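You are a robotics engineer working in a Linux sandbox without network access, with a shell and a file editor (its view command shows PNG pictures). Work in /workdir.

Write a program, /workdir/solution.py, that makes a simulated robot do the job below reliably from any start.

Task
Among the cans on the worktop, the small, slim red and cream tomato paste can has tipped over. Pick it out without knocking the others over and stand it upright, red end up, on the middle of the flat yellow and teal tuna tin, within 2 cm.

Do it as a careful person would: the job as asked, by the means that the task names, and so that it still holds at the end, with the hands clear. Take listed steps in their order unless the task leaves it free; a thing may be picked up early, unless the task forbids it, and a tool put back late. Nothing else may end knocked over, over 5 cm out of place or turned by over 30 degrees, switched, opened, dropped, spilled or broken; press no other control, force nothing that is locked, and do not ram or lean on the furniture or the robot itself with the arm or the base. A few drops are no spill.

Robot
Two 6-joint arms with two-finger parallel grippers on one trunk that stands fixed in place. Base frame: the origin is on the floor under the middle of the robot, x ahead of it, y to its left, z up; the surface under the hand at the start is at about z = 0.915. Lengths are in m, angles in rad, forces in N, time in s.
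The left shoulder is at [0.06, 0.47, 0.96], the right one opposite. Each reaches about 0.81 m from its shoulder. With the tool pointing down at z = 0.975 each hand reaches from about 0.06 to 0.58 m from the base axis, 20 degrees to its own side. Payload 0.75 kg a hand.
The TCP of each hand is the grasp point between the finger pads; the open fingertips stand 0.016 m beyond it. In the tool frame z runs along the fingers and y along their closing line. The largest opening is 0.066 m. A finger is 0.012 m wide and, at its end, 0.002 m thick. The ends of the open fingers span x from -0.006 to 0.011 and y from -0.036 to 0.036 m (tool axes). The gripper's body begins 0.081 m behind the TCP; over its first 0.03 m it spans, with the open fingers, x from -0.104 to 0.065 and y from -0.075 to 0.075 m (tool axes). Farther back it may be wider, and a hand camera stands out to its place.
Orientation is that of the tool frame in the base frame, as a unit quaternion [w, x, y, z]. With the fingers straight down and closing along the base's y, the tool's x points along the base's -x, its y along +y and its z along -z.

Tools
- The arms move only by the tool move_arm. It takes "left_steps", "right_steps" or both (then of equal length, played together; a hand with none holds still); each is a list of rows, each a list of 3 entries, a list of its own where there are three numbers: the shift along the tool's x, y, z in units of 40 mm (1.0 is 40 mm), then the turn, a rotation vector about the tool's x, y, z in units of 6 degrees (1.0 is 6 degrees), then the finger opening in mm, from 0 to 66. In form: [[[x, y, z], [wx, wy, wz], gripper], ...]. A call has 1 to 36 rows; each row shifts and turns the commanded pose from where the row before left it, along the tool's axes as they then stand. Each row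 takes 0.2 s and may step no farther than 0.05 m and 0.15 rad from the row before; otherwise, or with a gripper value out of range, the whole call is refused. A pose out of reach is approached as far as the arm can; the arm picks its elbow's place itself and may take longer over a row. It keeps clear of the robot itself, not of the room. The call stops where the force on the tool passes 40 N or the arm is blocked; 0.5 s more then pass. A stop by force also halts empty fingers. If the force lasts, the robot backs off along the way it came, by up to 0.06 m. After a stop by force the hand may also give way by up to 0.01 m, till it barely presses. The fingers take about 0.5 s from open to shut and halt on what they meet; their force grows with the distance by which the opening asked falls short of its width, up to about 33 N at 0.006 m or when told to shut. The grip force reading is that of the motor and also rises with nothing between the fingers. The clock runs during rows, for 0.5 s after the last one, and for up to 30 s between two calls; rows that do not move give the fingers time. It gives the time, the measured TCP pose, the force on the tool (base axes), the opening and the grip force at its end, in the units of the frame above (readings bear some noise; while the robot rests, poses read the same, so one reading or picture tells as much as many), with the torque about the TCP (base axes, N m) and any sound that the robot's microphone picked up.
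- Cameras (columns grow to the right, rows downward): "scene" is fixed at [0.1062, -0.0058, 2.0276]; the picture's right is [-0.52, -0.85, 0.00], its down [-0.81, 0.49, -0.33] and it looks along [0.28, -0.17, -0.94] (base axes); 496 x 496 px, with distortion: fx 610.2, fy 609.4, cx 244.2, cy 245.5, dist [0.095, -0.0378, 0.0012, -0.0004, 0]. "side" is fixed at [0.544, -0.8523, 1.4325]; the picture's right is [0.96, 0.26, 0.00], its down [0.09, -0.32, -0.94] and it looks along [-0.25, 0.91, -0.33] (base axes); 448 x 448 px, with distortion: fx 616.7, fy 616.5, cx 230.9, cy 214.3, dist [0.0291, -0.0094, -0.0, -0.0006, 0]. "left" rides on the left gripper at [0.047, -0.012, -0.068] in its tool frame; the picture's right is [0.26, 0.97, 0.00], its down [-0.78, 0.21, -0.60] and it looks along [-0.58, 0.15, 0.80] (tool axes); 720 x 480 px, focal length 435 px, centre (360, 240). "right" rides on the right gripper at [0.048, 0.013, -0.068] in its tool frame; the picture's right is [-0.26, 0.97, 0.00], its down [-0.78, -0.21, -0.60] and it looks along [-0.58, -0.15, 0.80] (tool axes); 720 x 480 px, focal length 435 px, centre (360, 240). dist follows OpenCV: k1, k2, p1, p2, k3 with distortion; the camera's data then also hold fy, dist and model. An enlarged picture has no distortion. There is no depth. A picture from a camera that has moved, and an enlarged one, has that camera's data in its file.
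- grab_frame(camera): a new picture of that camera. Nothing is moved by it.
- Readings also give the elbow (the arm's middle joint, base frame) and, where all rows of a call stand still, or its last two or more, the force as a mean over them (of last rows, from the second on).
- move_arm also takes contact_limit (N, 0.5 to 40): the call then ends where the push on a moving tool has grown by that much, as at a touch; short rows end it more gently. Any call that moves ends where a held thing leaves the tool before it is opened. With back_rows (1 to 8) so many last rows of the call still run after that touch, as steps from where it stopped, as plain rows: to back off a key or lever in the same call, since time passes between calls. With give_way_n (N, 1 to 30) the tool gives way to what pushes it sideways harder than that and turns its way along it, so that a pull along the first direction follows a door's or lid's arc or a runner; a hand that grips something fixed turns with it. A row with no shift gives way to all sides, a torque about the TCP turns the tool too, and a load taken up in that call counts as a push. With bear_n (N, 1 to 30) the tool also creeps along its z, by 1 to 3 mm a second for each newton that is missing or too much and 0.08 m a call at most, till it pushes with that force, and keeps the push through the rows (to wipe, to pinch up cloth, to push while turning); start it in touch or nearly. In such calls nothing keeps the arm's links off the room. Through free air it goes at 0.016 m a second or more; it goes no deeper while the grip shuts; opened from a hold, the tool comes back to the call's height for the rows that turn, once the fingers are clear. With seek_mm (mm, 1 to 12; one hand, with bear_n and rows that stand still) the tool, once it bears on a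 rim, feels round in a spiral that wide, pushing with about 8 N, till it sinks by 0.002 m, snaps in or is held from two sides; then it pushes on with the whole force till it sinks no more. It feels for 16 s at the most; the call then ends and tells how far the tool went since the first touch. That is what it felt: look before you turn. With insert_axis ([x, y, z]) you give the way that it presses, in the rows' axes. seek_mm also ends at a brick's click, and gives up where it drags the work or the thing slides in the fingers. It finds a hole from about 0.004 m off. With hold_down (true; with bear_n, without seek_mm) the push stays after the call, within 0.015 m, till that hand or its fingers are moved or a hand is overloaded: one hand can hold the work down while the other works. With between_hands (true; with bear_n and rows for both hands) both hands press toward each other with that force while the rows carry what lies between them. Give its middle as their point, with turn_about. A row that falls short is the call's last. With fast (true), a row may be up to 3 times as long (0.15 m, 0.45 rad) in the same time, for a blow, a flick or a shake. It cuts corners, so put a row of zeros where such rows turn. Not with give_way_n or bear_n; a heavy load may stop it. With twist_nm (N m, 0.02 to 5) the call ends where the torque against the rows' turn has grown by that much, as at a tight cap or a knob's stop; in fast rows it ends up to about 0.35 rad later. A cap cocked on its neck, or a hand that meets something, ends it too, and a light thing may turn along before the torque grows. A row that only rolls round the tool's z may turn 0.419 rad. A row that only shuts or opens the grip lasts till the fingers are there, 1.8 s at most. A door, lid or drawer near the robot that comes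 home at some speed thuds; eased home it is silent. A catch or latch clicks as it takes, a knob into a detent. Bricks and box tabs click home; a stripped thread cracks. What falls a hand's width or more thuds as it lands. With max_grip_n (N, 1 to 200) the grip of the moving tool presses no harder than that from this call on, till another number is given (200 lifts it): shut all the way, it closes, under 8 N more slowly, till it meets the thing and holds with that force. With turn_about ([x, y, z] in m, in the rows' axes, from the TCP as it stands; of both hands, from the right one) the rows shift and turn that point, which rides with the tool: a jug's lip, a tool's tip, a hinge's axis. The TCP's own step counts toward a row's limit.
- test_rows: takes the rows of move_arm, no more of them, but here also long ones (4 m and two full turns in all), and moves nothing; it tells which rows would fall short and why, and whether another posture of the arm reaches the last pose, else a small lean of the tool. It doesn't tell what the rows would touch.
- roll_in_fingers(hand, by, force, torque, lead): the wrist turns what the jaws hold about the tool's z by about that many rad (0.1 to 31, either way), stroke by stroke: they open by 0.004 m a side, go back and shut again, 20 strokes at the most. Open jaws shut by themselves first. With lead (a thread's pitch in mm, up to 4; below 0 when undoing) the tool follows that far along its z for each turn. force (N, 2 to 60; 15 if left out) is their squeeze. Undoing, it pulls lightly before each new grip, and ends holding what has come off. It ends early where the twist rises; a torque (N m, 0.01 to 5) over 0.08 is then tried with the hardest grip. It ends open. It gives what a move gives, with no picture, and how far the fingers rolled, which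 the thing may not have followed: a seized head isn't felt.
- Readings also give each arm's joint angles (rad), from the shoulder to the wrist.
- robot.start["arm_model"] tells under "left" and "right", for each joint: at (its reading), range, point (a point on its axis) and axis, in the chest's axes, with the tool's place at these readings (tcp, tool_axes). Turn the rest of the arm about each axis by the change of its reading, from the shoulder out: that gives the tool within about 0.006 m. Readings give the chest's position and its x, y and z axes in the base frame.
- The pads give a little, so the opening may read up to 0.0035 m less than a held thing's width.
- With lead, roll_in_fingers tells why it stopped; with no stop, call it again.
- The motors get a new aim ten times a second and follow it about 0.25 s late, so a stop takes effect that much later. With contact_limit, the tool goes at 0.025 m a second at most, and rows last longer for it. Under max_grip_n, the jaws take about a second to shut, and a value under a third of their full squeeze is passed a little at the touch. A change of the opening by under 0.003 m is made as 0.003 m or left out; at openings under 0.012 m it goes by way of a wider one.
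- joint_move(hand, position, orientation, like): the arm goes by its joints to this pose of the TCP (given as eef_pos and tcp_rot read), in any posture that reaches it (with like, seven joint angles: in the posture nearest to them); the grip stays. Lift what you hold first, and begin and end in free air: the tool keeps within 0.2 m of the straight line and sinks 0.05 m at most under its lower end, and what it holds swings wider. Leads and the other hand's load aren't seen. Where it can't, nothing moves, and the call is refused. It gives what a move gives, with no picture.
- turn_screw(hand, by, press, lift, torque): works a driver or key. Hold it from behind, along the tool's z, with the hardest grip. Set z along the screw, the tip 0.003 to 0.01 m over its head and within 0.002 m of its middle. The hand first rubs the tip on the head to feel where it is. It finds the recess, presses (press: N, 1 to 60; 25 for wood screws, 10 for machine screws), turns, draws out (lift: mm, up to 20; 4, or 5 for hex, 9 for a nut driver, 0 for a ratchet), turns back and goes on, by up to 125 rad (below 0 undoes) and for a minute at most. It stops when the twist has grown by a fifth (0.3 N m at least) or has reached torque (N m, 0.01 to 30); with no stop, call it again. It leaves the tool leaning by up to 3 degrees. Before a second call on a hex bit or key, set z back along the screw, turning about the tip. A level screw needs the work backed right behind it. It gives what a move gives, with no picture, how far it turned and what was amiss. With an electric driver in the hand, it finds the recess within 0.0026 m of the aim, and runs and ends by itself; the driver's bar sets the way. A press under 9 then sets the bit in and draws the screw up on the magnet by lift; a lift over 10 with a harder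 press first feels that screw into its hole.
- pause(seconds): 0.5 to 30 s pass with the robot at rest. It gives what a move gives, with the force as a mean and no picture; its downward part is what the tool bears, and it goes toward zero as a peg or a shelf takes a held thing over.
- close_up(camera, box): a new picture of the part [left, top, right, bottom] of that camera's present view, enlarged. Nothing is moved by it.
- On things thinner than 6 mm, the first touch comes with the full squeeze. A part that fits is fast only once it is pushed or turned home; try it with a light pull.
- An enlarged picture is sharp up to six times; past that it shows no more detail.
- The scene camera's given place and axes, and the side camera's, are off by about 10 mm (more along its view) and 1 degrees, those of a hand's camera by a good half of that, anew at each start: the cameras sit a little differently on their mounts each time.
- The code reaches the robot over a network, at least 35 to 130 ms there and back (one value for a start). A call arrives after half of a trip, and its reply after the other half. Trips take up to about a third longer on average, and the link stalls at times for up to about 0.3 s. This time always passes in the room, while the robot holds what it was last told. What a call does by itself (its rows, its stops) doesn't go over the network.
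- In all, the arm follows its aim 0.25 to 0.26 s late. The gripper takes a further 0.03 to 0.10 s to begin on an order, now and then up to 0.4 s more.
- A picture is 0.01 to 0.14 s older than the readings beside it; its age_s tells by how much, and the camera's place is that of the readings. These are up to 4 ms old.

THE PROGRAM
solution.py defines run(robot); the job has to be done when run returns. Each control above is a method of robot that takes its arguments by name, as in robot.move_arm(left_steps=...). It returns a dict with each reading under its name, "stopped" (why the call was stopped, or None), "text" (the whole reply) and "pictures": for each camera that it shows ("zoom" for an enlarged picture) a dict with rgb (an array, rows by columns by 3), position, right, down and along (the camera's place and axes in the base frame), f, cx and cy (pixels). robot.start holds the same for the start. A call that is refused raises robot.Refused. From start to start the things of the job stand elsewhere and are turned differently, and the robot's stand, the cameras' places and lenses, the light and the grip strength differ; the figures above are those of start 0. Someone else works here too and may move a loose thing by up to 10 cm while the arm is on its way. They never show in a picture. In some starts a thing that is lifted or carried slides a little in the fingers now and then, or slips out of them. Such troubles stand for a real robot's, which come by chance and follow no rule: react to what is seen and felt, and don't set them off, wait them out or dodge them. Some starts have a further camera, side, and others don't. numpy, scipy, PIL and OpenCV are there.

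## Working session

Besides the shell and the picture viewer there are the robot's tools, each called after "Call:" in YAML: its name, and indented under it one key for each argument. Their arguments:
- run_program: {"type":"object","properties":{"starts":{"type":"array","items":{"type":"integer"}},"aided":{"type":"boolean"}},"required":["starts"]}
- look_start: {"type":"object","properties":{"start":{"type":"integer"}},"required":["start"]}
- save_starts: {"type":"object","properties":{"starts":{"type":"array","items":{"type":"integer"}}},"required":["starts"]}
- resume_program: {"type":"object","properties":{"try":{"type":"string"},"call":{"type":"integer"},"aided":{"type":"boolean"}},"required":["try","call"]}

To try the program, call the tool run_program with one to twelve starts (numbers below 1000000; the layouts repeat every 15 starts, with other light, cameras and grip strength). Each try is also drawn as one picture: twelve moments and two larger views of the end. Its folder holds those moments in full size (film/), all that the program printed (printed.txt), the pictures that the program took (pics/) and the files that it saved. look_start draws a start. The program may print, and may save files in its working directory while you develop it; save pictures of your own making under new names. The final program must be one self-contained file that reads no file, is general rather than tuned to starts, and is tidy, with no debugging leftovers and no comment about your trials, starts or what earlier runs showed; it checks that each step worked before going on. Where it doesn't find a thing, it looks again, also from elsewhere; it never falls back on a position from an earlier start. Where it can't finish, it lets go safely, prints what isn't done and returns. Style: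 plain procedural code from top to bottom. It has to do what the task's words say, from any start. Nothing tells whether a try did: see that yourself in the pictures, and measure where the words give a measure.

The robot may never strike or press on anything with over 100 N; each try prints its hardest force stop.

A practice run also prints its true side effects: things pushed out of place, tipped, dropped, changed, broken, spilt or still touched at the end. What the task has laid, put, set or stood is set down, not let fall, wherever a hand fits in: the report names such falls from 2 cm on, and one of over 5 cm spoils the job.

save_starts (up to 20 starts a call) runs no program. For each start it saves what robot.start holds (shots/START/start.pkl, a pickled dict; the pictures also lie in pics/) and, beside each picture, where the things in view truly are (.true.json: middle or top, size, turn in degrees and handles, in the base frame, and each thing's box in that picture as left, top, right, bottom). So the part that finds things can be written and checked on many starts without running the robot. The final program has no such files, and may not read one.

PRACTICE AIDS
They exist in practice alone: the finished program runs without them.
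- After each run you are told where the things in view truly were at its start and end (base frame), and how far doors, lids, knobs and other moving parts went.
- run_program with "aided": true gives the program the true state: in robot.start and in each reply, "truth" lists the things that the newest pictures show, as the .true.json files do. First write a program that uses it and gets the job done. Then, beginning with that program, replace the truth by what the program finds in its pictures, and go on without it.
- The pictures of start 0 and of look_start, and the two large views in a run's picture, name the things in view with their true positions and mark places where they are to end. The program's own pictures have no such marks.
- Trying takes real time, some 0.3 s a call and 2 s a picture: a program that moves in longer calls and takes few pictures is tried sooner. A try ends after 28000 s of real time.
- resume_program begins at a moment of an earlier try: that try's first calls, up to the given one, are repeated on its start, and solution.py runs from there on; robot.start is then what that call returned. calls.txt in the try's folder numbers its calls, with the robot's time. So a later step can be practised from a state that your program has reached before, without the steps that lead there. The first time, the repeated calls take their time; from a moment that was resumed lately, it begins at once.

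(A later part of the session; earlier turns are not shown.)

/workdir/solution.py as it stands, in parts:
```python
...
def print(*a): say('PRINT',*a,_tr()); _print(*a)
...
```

Call:
run_program:
  starts: [61,62,63,64,65,66,67,68,69,70,71,72]
  aided: true

```text
start 61: the program ran to its end; ended at 134 s after 106 calls; force stops 0; side effects: none; picture: runs/029_start61/film.png
truly, at the start (base frame, m): tomato paste can middle [0.43, 0.106, 0.942], turned -90.0 degrees; tuna can middle [0.341, -0.18, 0.935], turned -73.0 degrees; buckle middle [0.375, 0.555, 0.92], turned -60.0 degrees; cherry fizz can middle [0.38, 0.25, 0.976], turned -90.0 degrees; steel key middle [0.378, 0.632, 0.916], turned to -0.0 degrees (shut -70.0, open 70.0); brass key middle [0.342, 0.654, 0.916], turned to -0.0 degrees (shut -70.0, open 70.0); phone middle [0.5, 0.42, 0.92], turned -12.0 degrees; house keys middle [0.37, 0.66, 0.916], turned -100.0 degrees; mild coffee pod middle [0.538, -0.464, 0.939], turned -102.0 degrees; decaf coffee pod middle [0.536, -0.52, 0.939], turned -96.0 degrees; dark coffee pod middle [0.539, -0.408, 0.939], turned -73.0 degrees; coffee pod tray middle [0.54, -0.47, 0.926], turned -90.0 degrees; gum pack flap middle [0.361, 0.747, 0.939], turned to -0.0 degrees (shut 0.0, open 150.0); blue mug middle [0.539, -0.663, 0.961], turned 110.0 degrees; iced tea can middle [0.54, 0.24, 0.976], turned -90.0 degrees; white mug middle [0.551, -0.286, 0.961], turned -120.0 degrees
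truly, at the end (base frame, m): tomato paste can middle [0.34, -0.177, 0.997], turned 58.0 degrees; tuna can middle [0.341, -0.18, 0.935], turned -73.0 degrees; buckle middle [0.375, 0.555, 0.92], turned -60.0 degrees; cherry fizz can middle [0.38, 0.25, 0.976], turned -90.0 degrees; phone middle [0.5, 0.42, 0.92], turned -12.0 degrees; mild coffee pod middle [0.538, -0.464, 0.939], turned -102.0 degrees; decaf coffee pod middle [0.536, -0.52, 0.939], turned -96.0 degrees; dark coffee pod middle [0.539, -0.408, 0.939], turned -73.0 degrees; coffee pod tray middle [0.54, -0.47, 0.926], turned -90.0 degrees; blue mug middle [0.539, -0.663, 0.961], turned 110.0 degrees; white mug middle [0.551, -0.286, 0.961], turned -120.0 degrees; iced tea can middle [0.54, 0.24, 0.976], turned -90.0 degrees; coffee maker lid middle [0.679, -0.39, 1.141], turned to -0.0 degrees (shut 0.0, open 85.0); color swatch case middle [0.628, 0.415, 0.918], turned -98.0 degrees; ginger soda can middle [0.51, -0.14, 0.976], turned -90.0 degrees; coffee maker middle [0.738, -0.39, 1.024], turned -90.0 degrees
truly, parts that move: steel key turns from -70 (shut) to 70 (open) degrees: -0 at the start, -0 to -0 on the way, -0 at the end; brass key turns from -70 (shut) to 70 (open) degrees: -0 at the start, -0 to -0 on the way, -0 at the end; gum pack flap turns from 0 (shut) to 150 (open) degrees: -0 at the start, -0 to -0 on the way, -0 at the end; coffee maker lid turns from 0 (shut) to 85 (open) degrees: -0 at the start, -0 to -0 on the way, -0 at the end; coffee maker brew button slides from 0 (shut) to 2 (open) mm: -0 at the start, -0 to -0 on the way, -0 at the end
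Done: the can stands on the tin, red end up, 2 mm off its middle.

start 62: the program ran to its end; ended at 114 s after 87 calls; force stops 0; side effects: none; picture: runs/029_start62/film.png
truly, at the start (base frame, m): tomato paste can middle [0.43, 0.056, 0.942], turned -90.0 degrees; tuna can middle [0.317, -0.191, 0.935], turned 46.0 degrees; buckle middle [0.375, 0.505, 0.92], turned -60.0 degrees; steel key middle [0.378, 0.582, 0.916], turned to -0.0 degrees (shut -70.0, open 70.0); brass key middle [0.342, 0.604, 0.916], turned to -0.0 degrees (shut -70.0, open 70.0); house keys middle [0.37, 0.61, 0.916], turned -100.0 degrees; gum pack flap middle [0.361, 0.697, 0.939], turned to -0.0 degrees (shut 0.0, open 150.0); dark coffee pod middle [0.539, -0.458, 0.939], turned -73.0 degrees; mild coffee pod middle [0.538, -0.514, 0.939], turned -102.0 degrees; phone middle [0.5, 0.37, 0.92], turned -12.0 degrees; cherry fizz can middle [0.38, 0.2, 0.976], turned -90.0 degrees; decaf coffee pod middle [0.536, -0.57, 0.939], turned -96.0 degrees; coffee pod tray middle [0.54, -0.52, 0.926], turned -90.0 degrees; gum pack middle [0.361, 0.715, 0.932], turned -98.0 degrees; white mug middle [0.551, -0.336, 0.961], turned -120.0 degrees; lanyard middle [0.521, 0.676, 0.92]
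truly, at the end (base frame, m): tomato paste can middle [0.316, -0.189, 0.997], turned 61.0 degrees; tuna can middle [0.317, -0.191, 0.935], turned 46.0 degrees; buckle middle [0.375, 0.505, 0.92], turned -60.0 degrees; steel key middle [0.378, 0.582, 0.916], turned to -0.0 degrees (shut -70.0, open 70.0); brass key middle [0.342, 0.604, 0.916], turned to -0.0 degrees (shut -70.0, open 70.0); dark coffee pod middle [0.539, -0.458, 0.939], turned -73.0 degrees; mild coffee pod middle [0.538, -0.514, 0.939], turned -102.0 degrees; phone middle [0.5, 0.37, 0.92], turned -12.0 degrees; decaf coffee pod middle [0.536, -0.57, 0.939], turned -96.0 degrees; coffee pod tray middle [0.54, -0.52, 0.926], turned -90.0 degrees; cherry fizz can middle [0.38, 0.2, 0.976], turned -90.0 degrees; white mug middle [0.551, -0.336, 0.961], turned -120.0 degrees; coffee maker lid middle [0.679, -0.44, 1.141], turned to -0.0 degrees (shut 0.0, open 85.0); lanyard middle [0.521, 0.676, 0.92]; ginger soda can middle [0.51, -0.19, 0.976], turned -90.0 degrees; blue mug middle [0.539, -0.713, 0.961], turned 110.0 degrees
truly, parts that move: steel key turns from -70 (shut) to 70 (open) degrees: -0 at the start, -0 to -0 on the way, -0 at the end; brass key turns from -70 (shut) to 70 (open) degrees: -0 at the start, -0 to -0 on the way, -0 at the end; gum pack flap turns from 0 (shut) to 150 (open) degrees: -0 at the start, -0 to -0 on the way, -0 at the end; coffee maker lid turns from 0 (shut) to 85 (open) degrees: -0 at the start, -0 to -0 on the way, -0 at the end; coffee maker brew button slides from 0 (shut) to 2 (open) mm: -0 at the start, -0 to -0 on the way, -0 at the end
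Done: the can stands on the tin, red end up, 3 mm off its middle.

start 63: the program ran to its end; ended at 116 s after 91 calls; force stops 0; side effects: none; picture: runs/029_start63/film.png
truly, at the start (base frame, m): tomato paste can middle [0.43, 0.056, 0.942], turned -90.0 degrees; tuna can middle [0.341, -0.05, 0.935], turned 106.0 degrees; buckle middle [0.375, 0.505, 0.92], turned -60.0 degrees; steel key middle [0.378, 0.582, 0.916], turned to -0.0 degrees (shut -70.0, open 70.0); brass key middle [0.342, 0.604, 0.916], turned to -0.0 degrees (shut -70.0, open 70.0); house keys middle [0.37, 0.61, 0.916], turned -100.0 degrees; gum pack flap middle [0.361, 0.697, 0.939], turned to -0.0 degrees (shut 0.0, open 150.0); dark coffee pod middle [0.539, -0.458, 0.939], turned -73.0 degrees; mild coffee pod middle [0.538, -0.514, 0.939], turned -102.0 degrees; phone middle [0.5, 0.37, 0.92], turned -12.0 degrees; decaf coffee pod middle [0.536, -0.57, 0.939], turned -96.0 degrees; cherry fizz can middle [0.38, 0.2, 0.976], turned -90.0 degrees; gum pack middle [0.361, 0.715, 0.932], turned -98.0 degrees; coffee pod tray middle [0.54, -0.52, 0.926], turned -90.0 degrees; white mug middle [0.551, -0.336, 0.961], turned -120.0 degrees; memory stick middle [0.457, 0.72, 0.919], turned -125.0 degrees
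truly, at the end (base frame, m): tomato paste can middle [0.34, -0.045, 0.997], turned 77.0 degrees; tuna can middle [0.341, -0.05, 0.935], turned 106.0 degrees; buckle middle [0.375, 0.505, 0.92], turned -60.0 degrees; steel key middle [0.378, 0.582, 0.916], turned to -0.0 degrees (shut -70.0, open 70.0); brass key middle [0.342, 0.604, 0.916], turned to -0.0 degrees (shut -70.0, open 70.0); coffee maker brew button middle [0.609, -0.484, 1.111], slid to -0.0 (shut 0.0, open 0.002); gum pack flap middle [0.361, 0.697, 0.939], turned to -0.0 degrees (shut 0.0, open 150.0); dark coffee pod middle [0.539, -0.458, 0.939], turned -73.0 degrees; mild coffee pod middle [0.538, -0.514, 0.939], turned -102.0 degrees; phone middle [0.5, 0.37, 0.92], turned -12.0 degrees; decaf coffee pod middle [0.536, -0.57, 0.939], turned -96.0 degrees; cherry fizz can middle [0.38, 0.2, 0.976], turned -90.0 degrees; gum pack middle [0.361, 0.715, 0.932], turned -98.0 degrees; coffee pod tray middle [0.54, -0.52, 0.926], turned -90.0 degrees; white mug middle [0.551, -0.336, 0.961], turned -120.0 degrees; memory stick middle [0.457, 0.72, 0.919], turned -125.0 degrees
truly, parts that move: steel key turns from -70 (shut) to 70 (open) degrees: -0 at the start, -0 to -0 on the way, -0 at the end; brass key turns from -70 (shut) to 70 (open) degrees: -0 at the start, -0 to -0 on the way, -0 at the end; gum pack flap turns from 0 (shut) to 150 (open) degrees: -0 at the start, -0 to -0 on the way, -0 at the end; bar top drawer slides from 0 (shut) to 210 (open) mm: 0 at the start, 0 to 0 on the way, 0 at the end; coffee maker lid turns from 0 (shut) to 85 (open) degrees: -0 at the start, -0 to -0 on the way, -0 at the end; coffee maker brew button slides from 0 (shut) to 2 (open) mm: -0 at the start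, -0 to -0 on the way, -0 at the end
Done: the can stands on the tin, red end up, 6 mm off its middle.

start 64: the program ran to its end; ended at 159 s after 101 calls; force stops 0; side effects: none; picture: runs/029_start64/film.png
truly, at the start (base frame, m): tomato paste can middle [0.48, 0.106, 0.942], turned -90.0 degrees; tuna can middle [0.46, -0.133, 0.935], turned -84.0 degrees; buckle middle [0.425, 0.555, 0.92], turned -60.0 degrees; cherry fizz can middle [0.43, 0.25, 0.976], turned -90.0 degrees; brass key middle [0.392, 0.654, 0.916], turned to -0.0 degrees (shut -70.0, open 70.0); steel key middle [0.428, 0.632, 0.916], turned to -0.0 degrees (shut -70.0, open 70.0); phone middle [0.55, 0.42, 0.92], turned -12.0 degrees; mild coffee pod middle [0.588, -0.464, 0.939], turned -102.0 degrees; decaf coffee pod middle [0.586, -0.52, 0.939], turned -96.0 degrees; dark coffee pod middle [0.589, -0.408, 0.939], turned -73.0 degrees; gum pack flap middle [0.411, 0.747, 0.939], turned to -0.0 degrees (shut 0.0, open 150.0); coffee pod tray middle [0.59, -0.47, 0.926], turned -90.0 degrees; gum pack middle [0.411, 0.765, 0.932], turned -98.0 degrees; blue mug middle [0.589, -0.663, 0.961], turned 110.0 degrees; iced tea can middle [0.59, 0.24, 0.976], turned -90.0 degrees; white mug middle [0.601, -0.286, 0.961], turned -120.0 degrees
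truly, at the end (base frame, m): tomato paste can middle [0.464, -0.134, 0.997], turned 59.0 degrees; tuna can middle [0.46, -0.133, 0.935], turned -84.0 degrees; buckle middle [0.425, 0.555, 0.92], turned -60.0 degrees; cherry fizz can middle [0.43, 0.25, 0.976], turned -90.0 degrees; brass key middle [0.392, 0.654, 0.916], turned to -0.0 degrees (shut -70.0, open 70.0); steel key middle [0.428, 0.632, 0.916], turned to -0.0 degrees (shut -70.0, open 70.0); phone middle [0.55, 0.42, 0.92], turned -12.0 degrees; mild coffee pod middle [0.588, -0.464, 0.939], turned -102.0 degrees; decaf coffee pod middle [0.586, -0.52, 0.939], turned -96.0 degrees; dark coffee pod middle [0.589, -0.408, 0.939], turned -73.0 degrees; coffee pod tray middle [0.59, -0.47, 0.926], turned -90.0 degrees; blue mug middle [0.589, -0.663, 0.961], turned 110.0 degrees; iced tea can middle [0.59, 0.24, 0.976], turned -90.0 degrees; white mug middle [0.601, -0.286, 0.961], turned -120.0 degrees; coffee maker lid middle [0.729, -0.39, 1.141], turned to -0.0 degrees (shut 0.0, open 85.0); lanyard middle [0.571, 0.726, 0.92]
truly, parts that move: brass key turns from -70 (shut) to 70 (open) degrees: -0 at the start, -0 to -0 on the way, -0 at the end; steel key turns from -70 (shut) to 70 (open) degrees: -0 at the start, -0 to -0 on the way, -0 at the end; gum pack flap turns from 0 (shut) to 150 (open) degrees: -0 at the start, -0 to -0 on the way, -0 at the end; coffee maker lid turns from 0 (shut) to 85 (open) degrees: -0 at the start, -0 to -0 on the way, -0 at the end
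Starting over: the can is not where it was.
Done: the can stands on the tin, red end up, 5 mm off its middle.

start 65: the program ran to its end; ended at 122 s after 80 calls; force stops 0; side effects: none; picture: runs/029_start65/film.png
truly, at the start (base frame, m): tomato paste can middle [0.43, 0.106, 0.942], turned -90.0 degrees; tuna can middle [0.336, 0.053, 0.935], turned -55.0 degrees; buckle middle [0.375, 0.555, 0.92], turned -60.0 degrees; cherry fizz can middle [0.38, 0.25, 0.976], turned -90.0 degrees; steel key middle [0.378, 0.632, 0.916], turned to -0.0 degrees (shut -70.0, open 70.0); brass key middle [0.342, 0.654, 0.916], turned to -0.0 degrees (shut -70.0, open 70.0); phone middle [0.5, 0.42, 0.92], turned -12.0 degrees; house keys middle [0.37, 0.66, 0.916], turned -100.0 degrees; mild coffee pod middle [0.538, -0.464, 0.939], turned -102.0 degrees; decaf coffee pod middle [0.536, -0.52, 0.939], turned -96.0 degrees; dark coffee pod middle [0.539, -0.408, 0.939], turned -73.0 degrees; coffee pod tray middle [0.54, -0.47, 0.926], turned -90.0 degrees; gum pack flap middle [0.361, 0.747, 0.939], turned to -0.0 degrees (shut 0.0, open 150.0); blue mug middle [0.539, -0.663, 0.961], turned 110.0 degrees; iced tea can middle [0.54, 0.24, 0.976], turned -90.0 degrees; white mug middle [0.551, -0.286, 0.961], turned -120.0 degrees
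truly, at the end (base frame, m): tomato paste can middle [0.334, 0.054, 0.997], turned 81.0 degrees; tuna can middle [0.336, 0.053, 0.935], turned -55.0 degrees; buckle middle [0.375, 0.555, 0.92], turned -60.0 degrees; steel key middle [0.378, 0.632, 0.916], turned to -0.0 degrees (shut -70.0, open 70.0); cherry fizz can middle [0.38, 0.25, 0.976], turned -90.0 degrees; brass key middle [0.342, 0.654, 0.916], turned to -0.0 degrees (shut -70.0, open 70.0); phone middle [0.5, 0.42, 0.92], turned -12.0 degrees; mild coffee pod middle [0.538, -0.464, 0.939], turned -102.0 degrees; decaf coffee pod middle [0.536, -0.52, 0.939], turned -96.0 degrees; dark coffee pod middle [0.539, -0.408, 0.939], turned -73.0 degrees; coffee pod tray middle [0.54, -0.47, 0.926], turned -90.0 degrees; gum pack flap middle [0.361, 0.747, 0.939], turned to -0.0 degrees (shut 0.0, open 150.0); blue mug middle [0.539, -0.663, 0.961], turned 110.0 degrees; gum pack middle [0.361, 0.765, 0.932], turned -98.0 degrees; white mug middle [0.551, -0.286, 0.961], turned -120.0 degrees; iced tea can middle [0.54, 0.24, 0.976], turned -90.0 degrees
truly, parts that move: steel key turns from -70 (shut) to 70 (open) degrees: -0 at the start, -0 to -0 on the way, -0 at the end; brass key turns from -70 (shut) to 70 (open) degrees: -0 at the start, -0 to -0 on the way, -0 at the end; gum pack flap turns from 0 (shut) to 150 (open) degrees: -0 at the start, -0 to -0 on the way, -0 at the end; coffee maker lid turns from 0 (shut) to 85 (open) degrees: -0 at the start, -0 to -0 on the way, -0 at the end
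Done: the can stands on the tin, red end up, 2 mm off its middle.

start 66: the program ran to its end; ended at 289 s after 215 calls; force stops 0; side effects: none; picture: runs/029_start66/film.png
truly, at the start (base frame, m): tomato paste can middle [0.43, 0.106, 0.942], turned -90.0 degrees; tuna can middle [0.344, -0.163, 0.935], turned -119.0 degrees; buckle middle [0.375, 0.555, 0.92], turned -60.0 degrees; cherry fizz can middle [0.38, 0.25, 0.976], turned -90.0 degrees; steel key middle [0.378, 0.632, 0.916], turned to -0.0 degrees (shut -70.0, open 70.0); brass key middle [0.342, 0.654, 0.916], turned to -0.0 degrees (shut -70.0, open 70.0); phone middle [0.5, 0.42, 0.92], turned -12.0 degrees; house keys middle [0.37, 0.66, 0.916], turned -100.0 degrees; mild coffee pod middle [0.538, -0.464, 0.939], turned -102.0 degrees; decaf coffee pod middle [0.536, -0.52, 0.939], turned -96.0 degrees; dark coffee pod middle [0.539, -0.408, 0.939], turned -73.0 degrees; coffee pod tray middle [0.54, -0.47, 0.926], turned -90.0 degrees; gum pack flap middle [0.361, 0.747, 0.939], turned to -0.0 degrees (shut 0.0, open 150.0); blue mug middle [0.539, -0.663, 0.961], turned 110.0 degrees; iced tea can middle [0.54, 0.24, 0.976], turned -90.0 degrees; white mug middle [0.551, -0.286, 0.961], turned -120.0 degrees
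truly, at the end (base frame, m): tomato paste can middle [0.349, -0.162, 0.997], turned -9.0 degrees; tuna can middle [0.344, -0.163, 0.935], turned -119.0 degrees; buckle middle [0.375, 0.555, 0.92], turned -60.0 degrees; cherry fizz can middle [0.38, 0.25, 0.976], turned -90.0 degrees; steel key middle [0.378, 0.632, 0.916], turned to -0.0 degrees (shut -70.0, open 70.0); brass key middle [0.342, 0.654, 0.916], turned to -0.0 degrees (shut -70.0, open 70.0); phone middle [0.5, 0.42, 0.92], turned -12.0 degrees; mild coffee pod middle [0.538, -0.464, 0.939], turned -102.0 degrees; decaf coffee pod middle [0.536, -0.52, 0.939], turned -96.0 degrees; dark coffee pod middle [0.539, -0.408, 0.939], turned -73.0 degrees; coffee pod tray middle [0.54, -0.47, 0.926], turned -90.0 degrees; gum pack flap middle [0.361, 0.747, 0.939], turned to -0.0 degrees (shut 0.0, open 150.0); blue mug middle [0.539, -0.663, 0.961], turned 110.0 degrees; iced tea can middle [0.54, 0.24, 0.976], turned -90.0 degrees; gum pack middle [0.361, 0.765, 0.932], turned -98.0 degrees; white mug middle [0.551, -0.286, 0.961], turned -120.0 degrees
truly, parts that move: steel key turns from -70 (shut) to 70 (open) degrees: -0 at the start, -0 to -0 on the way, -0 at the end; brass key turns from -70 (shut) to 70 (open) degrees: -0 at the start, -0 to -0 on the way, -0 at the end; gum pack flap turns from 0 (shut) to 150 (open) degrees: -0 at the start, -0 to -0 on the way, -0 at the end; bar top drawer slides from 0 (shut) to 210 (open) mm: 0 at the start, 0 to 0 on the way, 0 at the end; coffee maker lid turns from 0 (shut) to 85 (open) degrees: -0 at the start, -0 to -0 on the way, -0 at the end; coffee maker brew button slides from 0 (shut) to 2 (open) mm: -0 at the start, -0 to -0 on the way, -0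 at the end
Starting over: the left arm was stopped: stopped in row 14 (left hand): the held thing left the tool; the commanded pose is now the measured one.
Starting over: the can has slid in the fingers.
Starting over: the can has slid in the fingers.
Starting over: the can has slid in the fingers.
Done: the can stands on the tin, red end up, 5 mm off its middle.

start 67: the program ran to its end; ended at 124 s after 91 calls; force stops 0; side effects: none; picture: runs/029_start67/film.png
truly, at the start (base frame, m): tomato paste can middle [0.43, 0.056, 0.942], turned -90.0 degrees; tuna can middle [0.336, -0.16, 0.935], turned -20.0 degrees; buckle middle [0.375, 0.505, 0.92], turned -60.0 degrees; steel key middle [0.378, 0.582, 0.916], turned to -0.0 degrees (shut -70.0, open 70.0); brass key middle [0.342, 0.604, 0.916], turned to -0.0 degrees (shut -70.0, open 70.0); house keys middle [0.37, 0.61, 0.916], turned -100.0 degrees; gum pack flap middle [0.361, 0.697, 0.939], turned to -0.0 degrees (shut 0.0, open 150.0); dark coffee pod middle [0.539, -0.458, 0.939], turned -73.0 degrees; mild coffee pod middle [0.538, -0.514, 0.939], turned -102.0 degrees; phone middle [0.5, 0.37, 0.92], turned -12.0 degrees; decaf coffee pod middle [0.536, -0.57, 0.939], turned -96.0 degrees; cherry fizz can middle [0.38, 0.2, 0.976], turned -90.0 degrees; coffee pod tray middle [0.54, -0.52, 0.926], turned -90.0 degrees; gum pack middle [0.361, 0.715, 0.932], turned -98.0 degrees; white mug middle [0.551, -0.336, 0.961], turned -120.0 degrees; coffee maker lid middle [0.679, -0.44, 1.141], turned to -0.0 degrees (shut 0.0, open 85.0)
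truly, at the end (base frame, m): tomato paste can middle [0.343, -0.159, 0.997], turned 57.0 degrees; tuna can middle [0.336, -0.16, 0.935], turned -20.0 degrees; buckle middle [0.375, 0.505, 0.92], turned -60.0 degrees; steel key middle [0.378, 0.582, 0.916], turned to -0.0 degrees (shut -70.0, open 70.0); brass key middle [0.342, 0.604, 0.916], turned to -0.0 degrees (shut -70.0, open 70.0); dark coffee pod middle [0.539, -0.458, 0.939], turned -73.0 degrees; mild coffee pod middle [0.538, -0.514, 0.939], turned -102.0 degrees; gum pack flap middle [0.361, 0.697, 0.939], turned to -0.0 degrees (shut 0.0, open 150.0); decaf coffee pod middle [0.536, -0.57, 0.939], turned -96.0 degrees; phone middle [0.5, 0.37, 0.92], turned -12.0 degrees; coffee pod tray middle [0.54, -0.52, 0.926], turned -90.0 degrees; cherry fizz can middle [0.38, 0.2, 0.976], turned -90.0 degrees; gum pack middle [0.361, 0.715, 0.932], turned -98.0 degrees; white mug middle [0.551, -0.336, 0.961], turned -120.0 degrees; coffee maker lid middle [0.679, -0.44, 1.141], turned to -0.0 degrees (shut 0.0, open 85.0); lanyard middle [0.521, 0.676, 0.92]
truly, parts that move: steel key turns from -70 (shut) to 70 (open) degrees: -0 at the start, -0 to -0 on the way, -0 at the end; brass key turns from -70 (shut) to 70 (open) degrees: -0 at the start, -0 to -0 on the way, -0 at the end; gum pack flap turns from 0 (shut) to 150 (open) degrees: -0 at the start, -0 to -0 on the way, -0 at the end; coffee maker lid turns from 0 (shut) to 85 (open) degrees: -0 at the start, -0 to -0 on the way, -0 at the end
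Done: the can stands on the tin, red end up, 9 mm off its middle.

start 68: the program ran to its end; ended at 132 s after 95 calls; force stops 0; side effects: none; picture: runs/029_start68/film.png
truly, at the start (base frame, m): tomato paste can middle [0.43, 0.056, 0.942], turned -90.0 degrees; tuna can middle [0.342, -0.087, 0.935], turned -107.0 degrees; buckle middle [0.375, 0.505, 0.92], turned -60.0 degrees; steel key middle [0.378, 0.582, 0.916], turned to -0.0 degrees (shut -70.0, open 70.0); brass key middle [0.342, 0.604, 0.916], turned to -0.0 degrees (shut -70.0, open 70.0); house keys middle [0.37, 0.61, 0.916], turned -100.0 degrees; gum pack flap middle [0.361, 0.697, 0.939], turned to -0.0 degrees (shut 0.0, open 150.0); dark coffee pod middle [0.539, -0.458, 0.939], turned -73.0 degrees; mild coffee pod middle [0.538, -0.514, 0.939], turned -102.0 degrees; phone middle [0.5, 0.37, 0.92], turned -12.0 degrees; decaf coffee pod middle [0.536, -0.57, 0.939], turned -96.0 degrees; cherry fizz can middle [0.38, 0.2, 0.976], turned -90.0 degrees; coffee pod tray middle [0.54, -0.52, 0.926], turned -90.0 degrees; gum pack middle [0.361, 0.715, 0.932], turned -98.0 degrees; white mug middle [0.551, -0.336, 0.961], turned -120.0 degrees; memory stick middle [0.457, 0.72, 0.919], turned -125.0 degrees
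truly, at the end (base frame, m): tomato paste can middle [0.341, -0.083, 0.997], turned 70.0 degrees; tuna can middle [0.342, -0.087, 0.935], turned -107.0 degrees; buckle middle [0.375, 0.505, 0.92], turned -60.0 degrees; steel key middle [0.378, 0.582, 0.916], turned to -0.0 degrees (shut -70.0, open 70.0); brass key middle [0.342, 0.604, 0.916], turned to -0.0 degrees (shut -70.0, open 70.0); gum pack flap middle [0.361, 0.697, 0.939], turned to -0.0 degrees (shut 0.0, open 150.0); dark coffee pod middle [0.539, -0.458, 0.939], turned -73.0 degrees; mild coffee pod middle [0.538, -0.514, 0.939], turned -102.0 degrees; phone middle [0.5, 0.37, 0.92], turned -12.0 degrees; decaf coffee pod middle [0.536, -0.57, 0.939], turned -96.0 degrees; cherry fizz can middle [0.38, 0.2, 0.976], turned -90.0 degrees; gum pack middle [0.361, 0.715, 0.932], turned -98.0 degrees; coffee pod tray middle [0.54, -0.52, 0.926], turned -90.0 degrees; white mug middle [0.551, -0.336, 0.961], turned -120.0 degrees; memory stick middle [0.457, 0.72, 0.919], turned -125.0 degrees; coffee maker lid middle [0.679, -0.44, 1.141], turned to -0.0 degrees (shut 0.0, open 85.0)
truly, parts that move: steel key turns from -70 (shut) to 70 (open) degrees: -0 at the start, -0 to -0 on the way, -0 at the end; brass key turns from -70 (shut) to 70 (open) degrees: -0 at the start, -0 to -0 on the way, -0 at the end; gum pack flap turns from 0 (shut) to 150 (open) degrees: -0 at the start, -0 to -0 on the way, -0 at the end; coffee maker lid turns from 0 (shut) to 85 (open) degrees: -0 at the start, -0 to -0 on the way, -0 at the end; bar top drawer slides from 0 (shut) to 210 (open) mm: 0 at the start, 0 to 0 on the way, 0 at the end; coffee maker brew button slides from 0 (shut) to 2 (open) mm: -0 at the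 start, -0 to -0 on the way, -0 at the end
Starting over: the can is not where it was.
Done: the can stands on the tin, red end up, 6 mm off its middle.

start 69: the program ran to its end; ended at 126 s after 90 calls; force stops 0; side effects: none; picture: runs/029_start69/film.png
truly, at the start (base frame, m): tomato paste can middle [0.48, 0.006, 0.942], turned -90.0 degrees; tuna can middle [0.391, -0.053, 0.935], turned 35.0 degrees; buckle middle [0.425, 0.455, 0.92], turned -60.0 degrees; brass key middle [0.392, 0.554, 0.916], turned to -0.0 degrees (shut -70.0, open 70.0); steel key middle [0.428, 0.532, 0.916], turned to -0.0 degrees (shut -70.0, open 70.0); house keys middle [0.42, 0.56, 0.916], turned -100.0 degrees; gum pack flap middle [0.411, 0.647, 0.939], turned to -0.0 degrees (shut 0.0, open 150.0); gum pack middle [0.411, 0.665, 0.932], turned -98.0 degrees; dark coffee pod middle [0.589, -0.508, 0.939], turned -73.0 degrees; mild coffee pod middle [0.588, -0.564, 0.939], turned -102.0 degrees; phone middle [0.55, 0.32, 0.92], turned -12.0 degrees; memory stick middle [0.507, 0.67, 0.919], turned -125.0 degrees; white mug middle [0.601, -0.386, 0.961], turned -120.0 degrees; coffee pod tray middle [0.59, -0.57, 0.926], turned -90.0 degrees; decaf coffee pod middle [0.586, -0.62, 0.939], turned -96.0 degrees; ginger soda can middle [0.56, -0.24, 0.976], turned -90.0 degrees
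truly, at the end (base frame, m): tomato paste can middle [0.393, -0.048, 0.997], turned 27.0 degrees; tuna can middle [0.391, -0.053, 0.935], turned 35.0 degrees; buckle middle [0.425, 0.455, 0.92], turned -60.0 degrees; brass key middle [0.392, 0.554, 0.916], turned to -0.0 degrees (shut -70.0, open 70.0); steel key middle [0.428, 0.532, 0.916], turned to -0.0 degrees (shut -70.0, open 70.0); gum pack flap middle [0.411, 0.647, 0.939], turned to -0.0 degrees (shut 0.0, open 150.0); gum pack middle [0.411, 0.665, 0.932], turned -98.0 degrees; dark coffee pod middle [0.589, -0.508, 0.939], turned -73.0 degrees; coffee maker brew button middle [0.659, -0.534, 1.111], slid to -0.0 (shut 0.0, open 0.002); mild coffee pod middle [0.588, -0.564, 0.939], turned -102.0 degrees; memory stick middle [0.507, 0.67, 0.919], turned -125.0 degrees; white mug middle [0.601, -0.386, 0.961], turned -120.0 degrees; phone middle [0.55, 0.32, 0.92], turned -12.0 degrees; coffee pod tray middle [0.59, -0.57, 0.926], turned -90.0 degrees; decaf coffee pod middle [0.586, -0.62, 0.939], turned -96.0 degrees; ginger soda can middle [0.56, -0.24, 0.976], turned -90.0 degrees
truly, parts that move: brass key turns from -70 (shut) to 70 (open) degrees: -0 at the start, -0 to -0 on the way, -0 at the end; steel key turns from -70 (shut) to 70 (open) degrees: -0 at the start, -0 to -0 on the way, -0 at the end; gum pack flap turns from 0 (shut) to 150 (open) degrees: -0 at the start, -0 to -0 on the way, -0 at the end; coffee maker lid turns from 0 (shut) to 85 (open) degrees: -0 at the start, -0 to -0 on the way, -0 at the end; coffee maker brew button slides from 0 (shut) to 2 (open) mm: -0 at the start, -0 to -0 on the way, -0 at the end; bar top drawer slides from 0 (shut) to 210 (open) mm: 0 at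 the start, 0 to 0 on the way, 0 at the end
Done: the can stands on the tin, red end up, 5 mm off its middle.

start 70: the program ran to its end; ended at 146 s after 115 calls; force stops 0; side effects: none; picture: runs/029_start70/film.png
truly, at the start (base frame, m): tomato paste can middle [0.48, 0.056, 0.942], turned -90.0 degrees; tuna can middle [0.428, -0.203, 0.935], turned -82.0 degrees; buckle middle [0.425, 0.505, 0.92], turned -60.0 degrees; brass key middle [0.392, 0.604, 0.916], turned to -0.0 degrees (shut -70.0, open 70.0); steel key middle [0.428, 0.582, 0.916], turned to -0.0 degrees (shut -70.0, open 70.0); house keys middle [0.42, 0.61, 0.916], turned -100.0 degrees; gum pack flap middle [0.411, 0.697, 0.939], turned to -0.0 degrees (shut 0.0, open 150.0); cherry fizz can middle [0.43, 0.2, 0.976], turned -90.0 degrees; gum pack middle [0.411, 0.715, 0.932], turned -98.0 degrees; phone middle [0.55, 0.37, 0.92], turned -12.0 degrees; dark coffee pod middle [0.589, -0.458, 0.939], turned -73.0 degrees; mild coffee pod middle [0.588, -0.514, 0.939], turned -102.0 degrees; decaf coffee pod middle [0.586, -0.57, 0.939], turned -96.0 degrees; coffee pod tray middle [0.59, -0.52, 0.926], turned -90.0 degrees; white mug middle [0.601, -0.336, 0.961], turned -120.0 degrees; memory stick middle [0.507, 0.72, 0.919], turned -125.0 degrees
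truly, at the end (base frame, m): tomato paste can middle [0.428, -0.201, 0.997], turned 54.0 degrees; tuna can middle [0.428, -0.203, 0.935], turned -81.0 degrees; buckle middle [0.425, 0.505, 0.92], turned -60.0 degrees; brass key middle [0.392, 0.604, 0.916], turned to -0.0 degrees (shut -70.0, open 70.0); steel key middle [0.428, 0.582, 0.916], turned to -0.0 degrees (shut -70.0, open 70.0); gum pack flap middle [0.411, 0.697, 0.939], turned to -0.0 degrees (shut 0.0, open 150.0); cherry fizz can middle [0.43, 0.2, 0.976], turned -90.0 degrees; gum pack middle [0.411, 0.715, 0.932], turned -98.0 degrees; dark coffee pod middle [0.589, -0.458, 0.939], turned -73.0 degrees; mild coffee pod middle [0.588, -0.514, 0.939], turned -102.0 degrees; phone middle [0.55, 0.37, 0.92], turned -12.0 degrees; decaf coffee pod middle [0.586, -0.57, 0.939], turned -96.0 degrees; coffee pod tray middle [0.59, -0.52, 0.926], turned -90.0 degrees; white mug middle [0.601, -0.336, 0.961], turned -120.0 degrees; memory stick middle [0.507, 0.72, 0.919], turned -125.0 degrees; lanyard middle [0.571, 0.676, 0.92]
truly, parts that move: brass key turns from -70 (shut) to 70 (open) degrees: -0 at the start, -0 to -0 on the way, -0 at the end; steel key turns from -70 (shut) to 70 (open) degrees: -0 at the start, -0 to -0 on the way, -0 at the end; gum pack flap turns from 0 (shut) to 150 (open) degrees: -0 at the start, -0 to -0 on the way, -0 at the end; coffee maker lid turns from 0 (shut) to 85 (open) degrees: -0 at the start, -0 to -0 on the way, -0 at the end; coffee maker brew button slides from 0 (shut) to 2 (open) mm: -0 at the start, -0 to -0 on the way, -0 at the end
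Starting over: the can is not where it was.
Done: the can stands on the tin, red end up, 3 mm off its middle.

start 71: the program ran to its end; ended at 120 s after 89 calls; force stops 0; side effects: none; picture: runs/029_start71/film.png
truly, at the start (base frame, m): tomato paste can middle [0.43, 0.006, 0.942], turned -90.0 degrees; tuna can middle [0.277, -0.079, 0.935], turned -107.0 degrees; buckle middle [0.375, 0.455, 0.92], turned -60.0 degrees; brass key middle [0.342, 0.554, 0.916], turned to -0.0 degrees (shut -70.0, open 70.0); steel key middle [0.378, 0.532, 0.916], turned to -0.0 degrees (shut -70.0, open 70.0); house keys middle [0.37, 0.56, 0.916], turned -100.0 degrees; gum pack flap middle [0.361, 0.647, 0.939], turned to -0.0 degrees (shut 0.0, open 150.0); gum pack middle [0.361, 0.665, 0.932], turned -98.0 degrees; dark coffee pod middle [0.539, -0.508, 0.939], turned -73.0 degrees; mild coffee pod middle [0.538, -0.564, 0.939], turned -102.0 degrees; white mug middle [0.551, -0.386, 0.961], turned -120.0 degrees; phone middle [0.5, 0.32, 0.92], turned -12.0 degrees; coffee pod tray middle [0.54, -0.57, 0.926], turned -90.0 degrees; memory stick middle [0.457, 0.67, 0.919], turned -125.0 degrees; decaf coffee pod middle [0.536, -0.62, 0.939], turned -96.0 degrees; ginger soda can middle [0.51, -0.24, 0.976], turned -90.0 degrees
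truly, at the end (base frame, m): tomato paste can middle [0.274, -0.082, 0.997], turned 69.0 degrees; tuna can middle [0.277, -0.079, 0.935], turned -108.0 degrees; buckle middle [0.375, 0.455, 0.92], turned -60.0 degrees; gum pack flap middle [0.361, 0.647, 0.939], turned to -0.0 degrees (shut 0.0, open 150.0); gum pack middle [0.361, 0.665, 0.932], turned -98.0 degrees; dark coffee pod middle [0.539, -0.508, 0.939], turned -73.0 degrees; mild coffee pod middle [0.538, -0.564, 0.939], turned -102.0 degrees; phone middle [0.5, 0.32, 0.92], turned -12.0 degrees; white mug middle [0.551, -0.386, 0.961], turned -120.0 degrees; memory stick middle [0.457, 0.67, 0.919], turned -125.0 degrees; decaf coffee pod middle [0.536, -0.62, 0.939], turned -96.0 degrees; coffee pod tray middle [0.54, -0.57, 0.926], turned -90.0 degrees; lanyard middle [0.521, 0.626, 0.92]; ginger soda can middle [0.51, -0.24, 0.976], turned -90.0 degrees; cherry fizz can middle [0.38, 0.15, 0.976], turned -90.0 degrees; coffee maker lid middle [0.679, -0.49, 1.141], turned to -0.0 degrees (shut 0.0, open 85.0)
truly, parts that move: brass key turns from -70 (shut) to 70 (open) degrees: -0 at the start, -0 to -0 on the way, -0 at the end; steel key turns from -70 (shut) to 70 (open) degrees: -0 at the start, -0 to -0 on the way, -0 at the end; gum pack flap turns from 0 (shut) to 150 (open) degrees: -0 at the start, -0 to -0 on the way, -0 at the end; bar top drawer slides from 0 (shut) to 210 (open) mm: 0 at the start, 0 to 0 on the way, 0 at the end; coffee maker lid turns from 0 (shut) to 85 (open) degrees: -0 at the start, -0 to -0 on the way, -0 at the end
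Done: the can stands on the tin, red end up, 4 mm off its middle.

start 72: the program ran to its end; ended at 113 s after 86 calls; force stops 0; side effects: none; picture: runs/029_start72/film.png
truly, at the start (base frame, m): tomato paste can middle [0.48, 0.106, 0.942], turned -90.0 degrees; tuna can middle [0.436, -0.161, 0.935], turned -139.0 degrees; buckle middle [0.425, 0.555, 0.92], turned -60.0 degrees; cherry fizz can middle [0.43, 0.25, 0.976], turned -90.0 degrees; brass key middle [0.392, 0.654, 0.916], turned to -0.0 degrees (shut -70.0, open 70.0); steel key middle [0.428, 0.632, 0.916], turned to -0.0 degrees (shut -70.0, open 70.0); house keys middle [0.42, 0.66, 0.916], turned -100.0 degrees; phone middle [0.55, 0.42, 0.92], turned -12.0 degrees; mild coffee pod middle [0.588, -0.464, 0.939], turned -102.0 degrees; decaf coffee pod middle [0.586, -0.52, 0.939], turned -96.0 degrees; dark coffee pod middle [0.589, -0.408, 0.939], turned -73.0 degrees; gum pack flap middle [0.411, 0.747, 0.939], turned to -0.0 degrees (shut 0.0, open 150.0); coffee pod tray middle [0.59, -0.47, 0.926], turned -90.0 degrees; gum pack middle [0.411, 0.765, 0.932], turned -98.0 degrees; iced tea can middle [0.59, 0.24, 0.976], turned -90.0 degrees; blue mug middle [0.589, -0.663, 0.961], turned 110.0 degrees
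truly, at the end (base frame, m): tomato paste can middle [0.438, -0.16, 0.997], turned 66.0 degrees; tuna can middle [0.436, -0.161, 0.935], turned -139.0 degrees; buckle middle [0.425, 0.555, 0.92], turned -60.0 degrees; brass key middle [0.392, 0.654, 0.916], turned to -0.0 degrees (shut -70.0, open 70.0); steel key middle [0.428, 0.632, 0.916], turned to -0.0 degrees (shut -70.0, open 70.0); cherry fizz can middle [0.43, 0.25, 0.976], turned -90.0 degrees; phone middle [0.55, 0.42, 0.92], turned -12.0 degrees; mild coffee pod middle [0.588, -0.464, 0.939], turned -102.0 degrees; decaf coffee pod middle [0.586, -0.52, 0.939], turned -96.0 degrees; dark coffee pod middle [0.589, -0.408, 0.939], turned -73.0 degrees; coffee pod tray middle [0.59, -0.47, 0.926], turned -90.0 degrees; gum pack middle [0.411, 0.765, 0.932], turned -98.0 degrees; blue mug middle [0.589, -0.663, 0.961], turned 110.0 degrees; iced tea can middle [0.59, 0.24, 0.976], turned -90.0 degrees; white mug middle [0.601, -0.286, 0.961], turned -120.0 degrees; coffee maker lid middle [0.729, -0.39, 1.141], turned to -0.0 degrees (shut 0.0, open 85.0)
truly, parts that move: brass key turns from -70 (shut) to 70 (open) degrees: -0 at the start, -0 to -0 on the way, -0 at the end; steel key turns from -70 (shut) to 70 (open) degrees: -0 at the start, -0 to -0 on the way, -0 at the end; gum pack flap turns from 0 (shut) to 150 (open) degrees: -0 at the start, -0 to -0 on the way, -0 at the end; coffee maker lid turns from 0 (shut) to 85 (open) degrees: -0 at the start, -0 to -0 on the way, -0 at the end
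Done: the can stands on the tin, red end up, 2 mm off its middle.
```

```bash
cd /workdir; grep -E "SURVEY|MOVE|STOP|PRINT|held slid|inhand" runs/029_start66/out.txt | cut -c1-170 | head -60
```

```text
   0.0 SURVEY [0.425  0.0978 0.942 ] [-1. -0.  0.] tin [ 0.3376 -0.1666  0.955 ] off inf TRUE [0.43, 0.106, 0.942] tilt 90 tin [0.344, -0.163, 0.935]
   0.0 MOVE left al 0.008 dp 0.003 end 1 lean 32 from v0 to -23 goal [ 0.375  -0.025   0.9575] lift [-0.0212 -0.      0.0545] 0.1s
  24.9 #8 inhand 1.81 [0.4353 0.108  0.945 ] [-1.    0.04 -0.  ] d [ 0  0 -1]
  24.9 held slid 1 [ 8. -0.  3.] 32 w 0.0528
  27.9 #10 inhand 1.79 [0.414  0.1084 0.9997] [-1.    0.04  0.  ] d [0 0 0]
  27.9 held slid 0 [ 8. -0.  3.] 32 w 0.0528
  32.9 STOP stopped in row 14 (left hand): the held thing left the tool; the commanded pose is now the measured one
  32.9 PRINT Starting over: the left arm was stopped: stopped in row 14 (left hand): the held thing left the tool; the commanded pose is now the measured one. TRUE [0.469
  40.6 SURVEY [ 0.4629 -0.02    0.942 ] [-0.71 -0.71  0.  ] tin [ 0.3375 -0.1666  0.955 ] off inf TRUE [0.469, -0.013, 0.942] tilt 90 tin [0.344, -0.163, 0.935]
  40.6 MOVE right al 0.008 dp 0.003 end 1 lean 32 from v10 to 16 goal [ 0.4    -0.05    0.9575] lift [-0.0479 -0.027   0.0545] 0.1s
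  66.9 #19 inhand 1.88 [ 0.4728 -0.0177  0.9405] [-0.7  -0.72  0.01] d [-1  0  0]
  66.9 held slid 1 [ 8. -1.  1.] 32 w 0.0522
  70.1 #21 inhand 1.87 [ 0.4239 -0.0462  0.9862] [-0.7  -0.71  0.04] d [ 0 -1  0]
  70.1 held slid 1 [ 7. -0.  1.] 31 w 0.0522
  75.2 #22 inhand 1.81 [ 0.4225 -0.0577  0.9914] [-0.79  0.59  0.16] d [0 1 0]
  75.2 held slid 2 [ 6. -1.  1.] 31 w 0.0522
  80.7 #23 inhand 1.69 [ 0.4091 -0.047   0.9842] [-0.02  0.01  1.  ] d [0 2 1]
  80.7 held slid 2 [5. 0. 2.] 32 w 0.0522
  92.0 #24 inhand 1.69 [ 0.4111 -0.0494  0.9517] [0.03 0.   1.  ] d [0 0 0]
  92.0 held slid 0 [5. 0. 2.] 29 w 0.0522
 104.2 SURVEY [ 0.3955 -0.04    0.9575] [0. 0. 1.] tin [ 0.3381 -0.166   0.955 ] off inf TRUE [0.402, -0.034, 0.957] tilt 0 tin [0.344, -0.163, 0.935]
 104.2 MOVE right al 0.008 dp 0.003 end 1.0 lean 45 from 17 to 17 goal [ 0.3381 -0.166   0.9975] lift [-0.027  -0.0083  0.068 ] 0.0s
 124.2 #34 inhand 1.91 [ 0.4075 -0.0453  0.952 ] [ 0.04 -0.    1.  ] d [0 0 2]
 124.2 held slid 2 [ 7. -0.  2.] 45 w 0.0526
 127.9 #36 inhand 1.47 [ 0.3777 -0.0545  0.9678] [0.12 0.01 0.99] d [  0   1 -43]
 130.3 held slid 43 [35.  0. 35.] 42 w 0.0532
 143.4 PRINT Starting over: the can has slid in the fingers. TRUE [0.409, -0.034, 0.957] tilt 0 tin [0.344, -0.163, 0.935]
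 147.6 SURVEY [ 0.4026 -0.0403  0.9575] [0. 0. 1.] tin [ 0.3381 -0.166   0.955 ] off inf TRUE [0.409, -0.034, 0.957] tilt 0 tin [0.344, -0.163, 0.935]
 147.6 MOVE right al 0.008 dp 0.003 end 1.0 lean 45 from 16 to 16 goal [ 0.3381 -0.166   0.9975] lift [-0.0271 -0.008   0.068 ] 0.0s
 169.7 #45 inhand 1.90 [ 0.4126 -0.045   0.952 ] [0.04 0.01 1.  ] d [1 0 2]
 169.7 held slid 2 [6. 0. 3.] 45 w 0.0528
 173.3 #47 inhand 1.49 [ 0.3918 -0.0515  0.9581] [0.14 0.01 0.99] d [  6   3 -54]
 175.6 held slid 54 [38.  0. 47.] 40 w 0.0528
 188.8 PRINT Starting over: the can has slid in the fingers. TRUE [0.413, -0.035, 0.957] tilt 0 tin [0.344, -0.163, 0.935]
 193.1 SURVEY [ 0.4068 -0.0409  0.9575] [0. 0. 1.] tin [ 0.3376 -0.1666  0.955 ] off inf TRUE [0.413, -0.035, 0.957] tilt 0 tin [0.344, -0.163, 0.935]
 193.1 MOVE right al 0.008 dp 0.003 end 1.0 lean 45 from 16 to 16 goal [ 0.3376 -0.1666  0.9975] lift [-0.0272 -0.0078  0.068 ] 0.0s
 213.0 #56 inhand 1.91 [ 0.4178 -0.0468  0.9518] [ 0.05 -0.    1.  ] d [1 0 1]
 213.0 held slid 2 [ 6. -0.  3.] 45 w 0.0528
 216.0 #58 inhand 1.86 [ 0.3944 -0.0517  0.9843] [0.08 0.01 1.  ] d [  6   2 -27]
 218.4 held slid 28 [19. -0. 27.] 43 w 0.0528
 230.1 PRINT Starting over: the can has slid in the fingers. TRUE [0.416, -0.035, 0.957] tilt 0 tin [0.344, -0.163, 0.935]
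 234.3 SURVEY [ 0.4093 -0.0412  0.9575] [0. 0. 1.] tin [ 0.3376 -0.1664  0.955 ] off inf TRUE [0.416, -0.035, 0.957] tilt 0 tin [0.344, -0.163, 0.935]
 234.3 MOVE right al 0.008 dp 0.003 end 1.0 lean 45 from -19 to -19 goal [ 0.3376 -0.1664  0.9975] lift [-0.0267  0.0093  0.068 ] 0.0s
 255.1 #67 inhand 1.95 [ 0.4176 -0.0455  0.9498] [ 0.07 -0.    1.  ] d [1 0 3]
 255.1 held slid 3 [5. 0. 2.] 45 w 0.0528
 258.3 #69 inhand 2.00 [ 0.3887 -0.0331  1.0028] [0.06 0.01 1.  ] d [-1  0 -3]
 258.3 held slid 3 [7. 0. 4.] 46 w 0.0528
 260.9 #70 inhand 2.01 [ 0.3673 -0.0998  1.012 ] [0.03 0.   1.  ] d [-1  0 -6]
 260.9 held slid 6 [11.  0.  8.] 48 w 0.0528
 264.6 #71 inhand 2.03 [ 0.3445 -0.1688  1.0154] [ 0.06 -0.01  1.  ] d [0 0 0]
 264.6 held slid 0 [11.  0.  8.] 49 w 0.0528
 273.9 #73 inhand 2.02 [ 0.3468 -0.172   0.99  ] [ 0.05 -0.    1.  ] d [0 0 0]
 273.9 held slid 0 [11.  0.  8.] 48 w 0.0528
 285.6 SURVEY [ 0.3419 -0.1654  0.9975] [0. 0. 1.] tin [ 0.3365 -0.1651  0.955 ] off 0.005413514053090172 TRUE [0.349, -0.162, 0.997] tilt 0 tin [0.344, -0.163, 0.935]
 285.6 PRINT Done: the can stands on the tin, red end up, 5 mm off its middle. TRUE [0.349, -0.162, 0.997] tilt 0 tin [0.344, -0.163, 0.935]
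```

View /workdir/runs/029_start66/film.png

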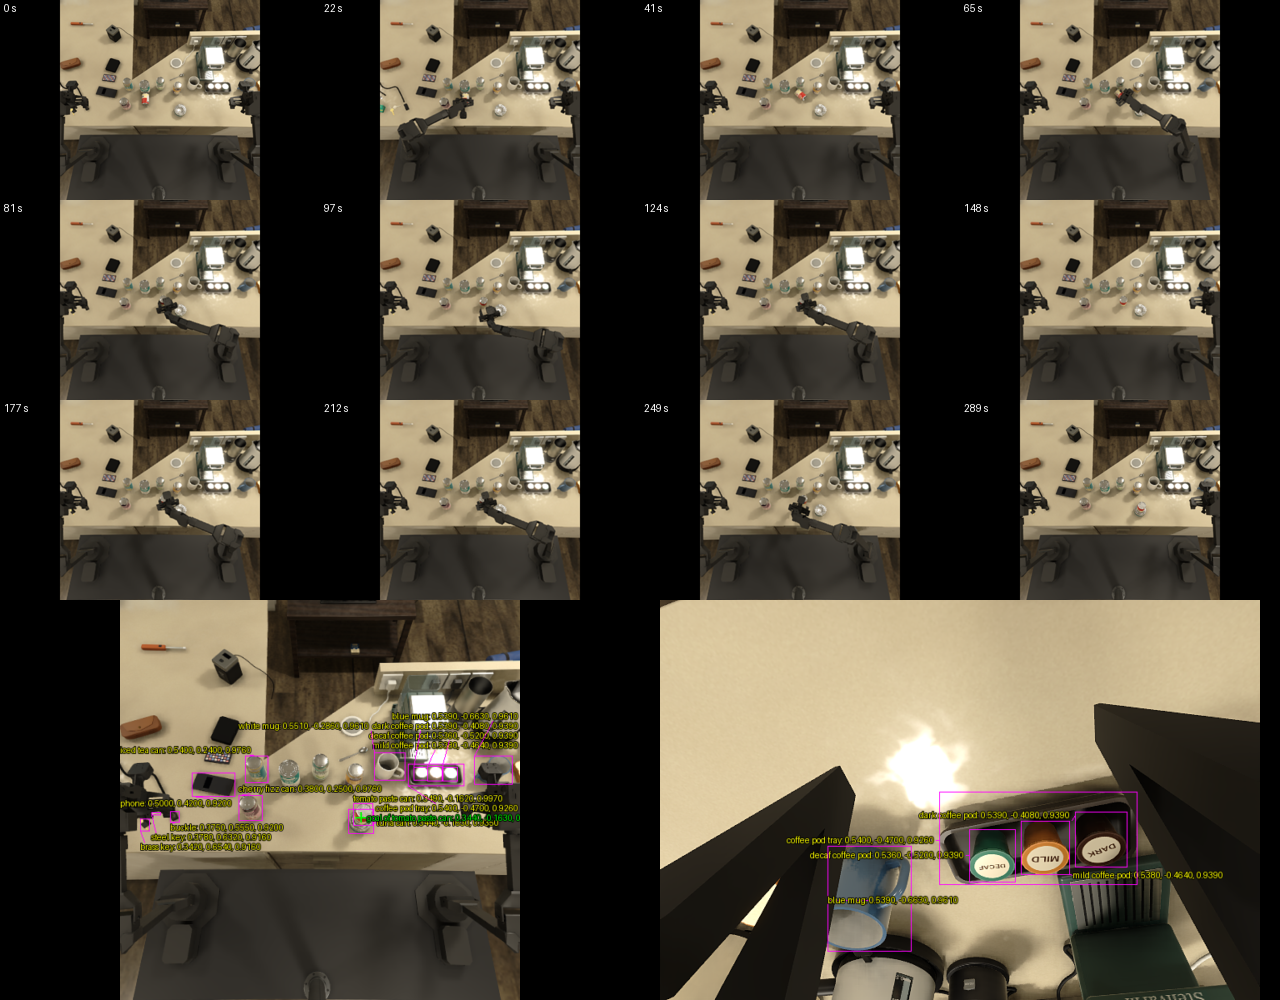

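```bash
cd /workdir && ./build.sh && cat build.sh && awk 'length>120{print FILENAME": "FNR": "length}' solution.py; python3 -m pyflakes solution.py 2>&1 | head; python3 - <<'EOF'
import ast,re,collections
src=open('/workdir/solution.py').read(); t=ast.parse(src)
names=collections.Counter(n.id for n in ast.walk(t) if isinstance(n,ast.Name) and isinstance(n.ctx,ast.Load))
top=[]
for n in t.body:
    if isinstance(n,(ast.FunctionDef,ast.ClassDef)): top.append(n.name)
    elif isinstance(n,ast.Assign): top+=[x.id for tt in n.targets for x in ast.walk(tt) if isinstance(x,ast.Name)]
print('unused top',[x for x in top if not names[x]])
for f in ast.walk(t):
    if isinstance(f,ast.FunctionDef):
        used={n.id for n in ast.walk(f) if isinstance(n,ast.Name) and isinstance(n.ctx,ast.Load)}
        st={n.id for n in ast.walk(f) if isinstance(n,ast.Name) and isinstance(n.ctx,ast.Store)}|{a.arg for a in f.args.args}
        u=st-used-{'_'}
        if u: print(f.name,'unused',u)
        sh=st&set(top)
        if sh: print(f.name,'shadows',sh)
print('no docstring:',[f.name for f in t.body if isinstance(f,ast.FunctionDef) and not ast.get_docstring(f)])
print(re.findall(r'open\(|pickle|truth|time\.|start ?\d',src))
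EOF
```

```text
1151 solution.py
#!/bin/bash
# build.sh [dev files...]: solution.py = src/*.py + dev files
cd /workdir; cat src/*.py "$@" > solution.py; python3 -c "import ast;ast.parse(open('solution.py').read())" && wc -l solution.py
python3.13: No module named pyflakes
unused top []
outline_score shadows {'run'}
no docstring: ['unit', 'standing', 'in_range', 'line_through', 'take_readings', 'send_rows', 'set_grip', 'holding', 'camera_axes', 'project', 'blurred', 'tin_scorer', 'can_scorer', 'best_of', 'map_points', 'disc', 'from_above', 'likely_cans', 'likely_tins', 'times_failed', 'hand_picture', 'carry_to', 'release', 'run']
[]
```

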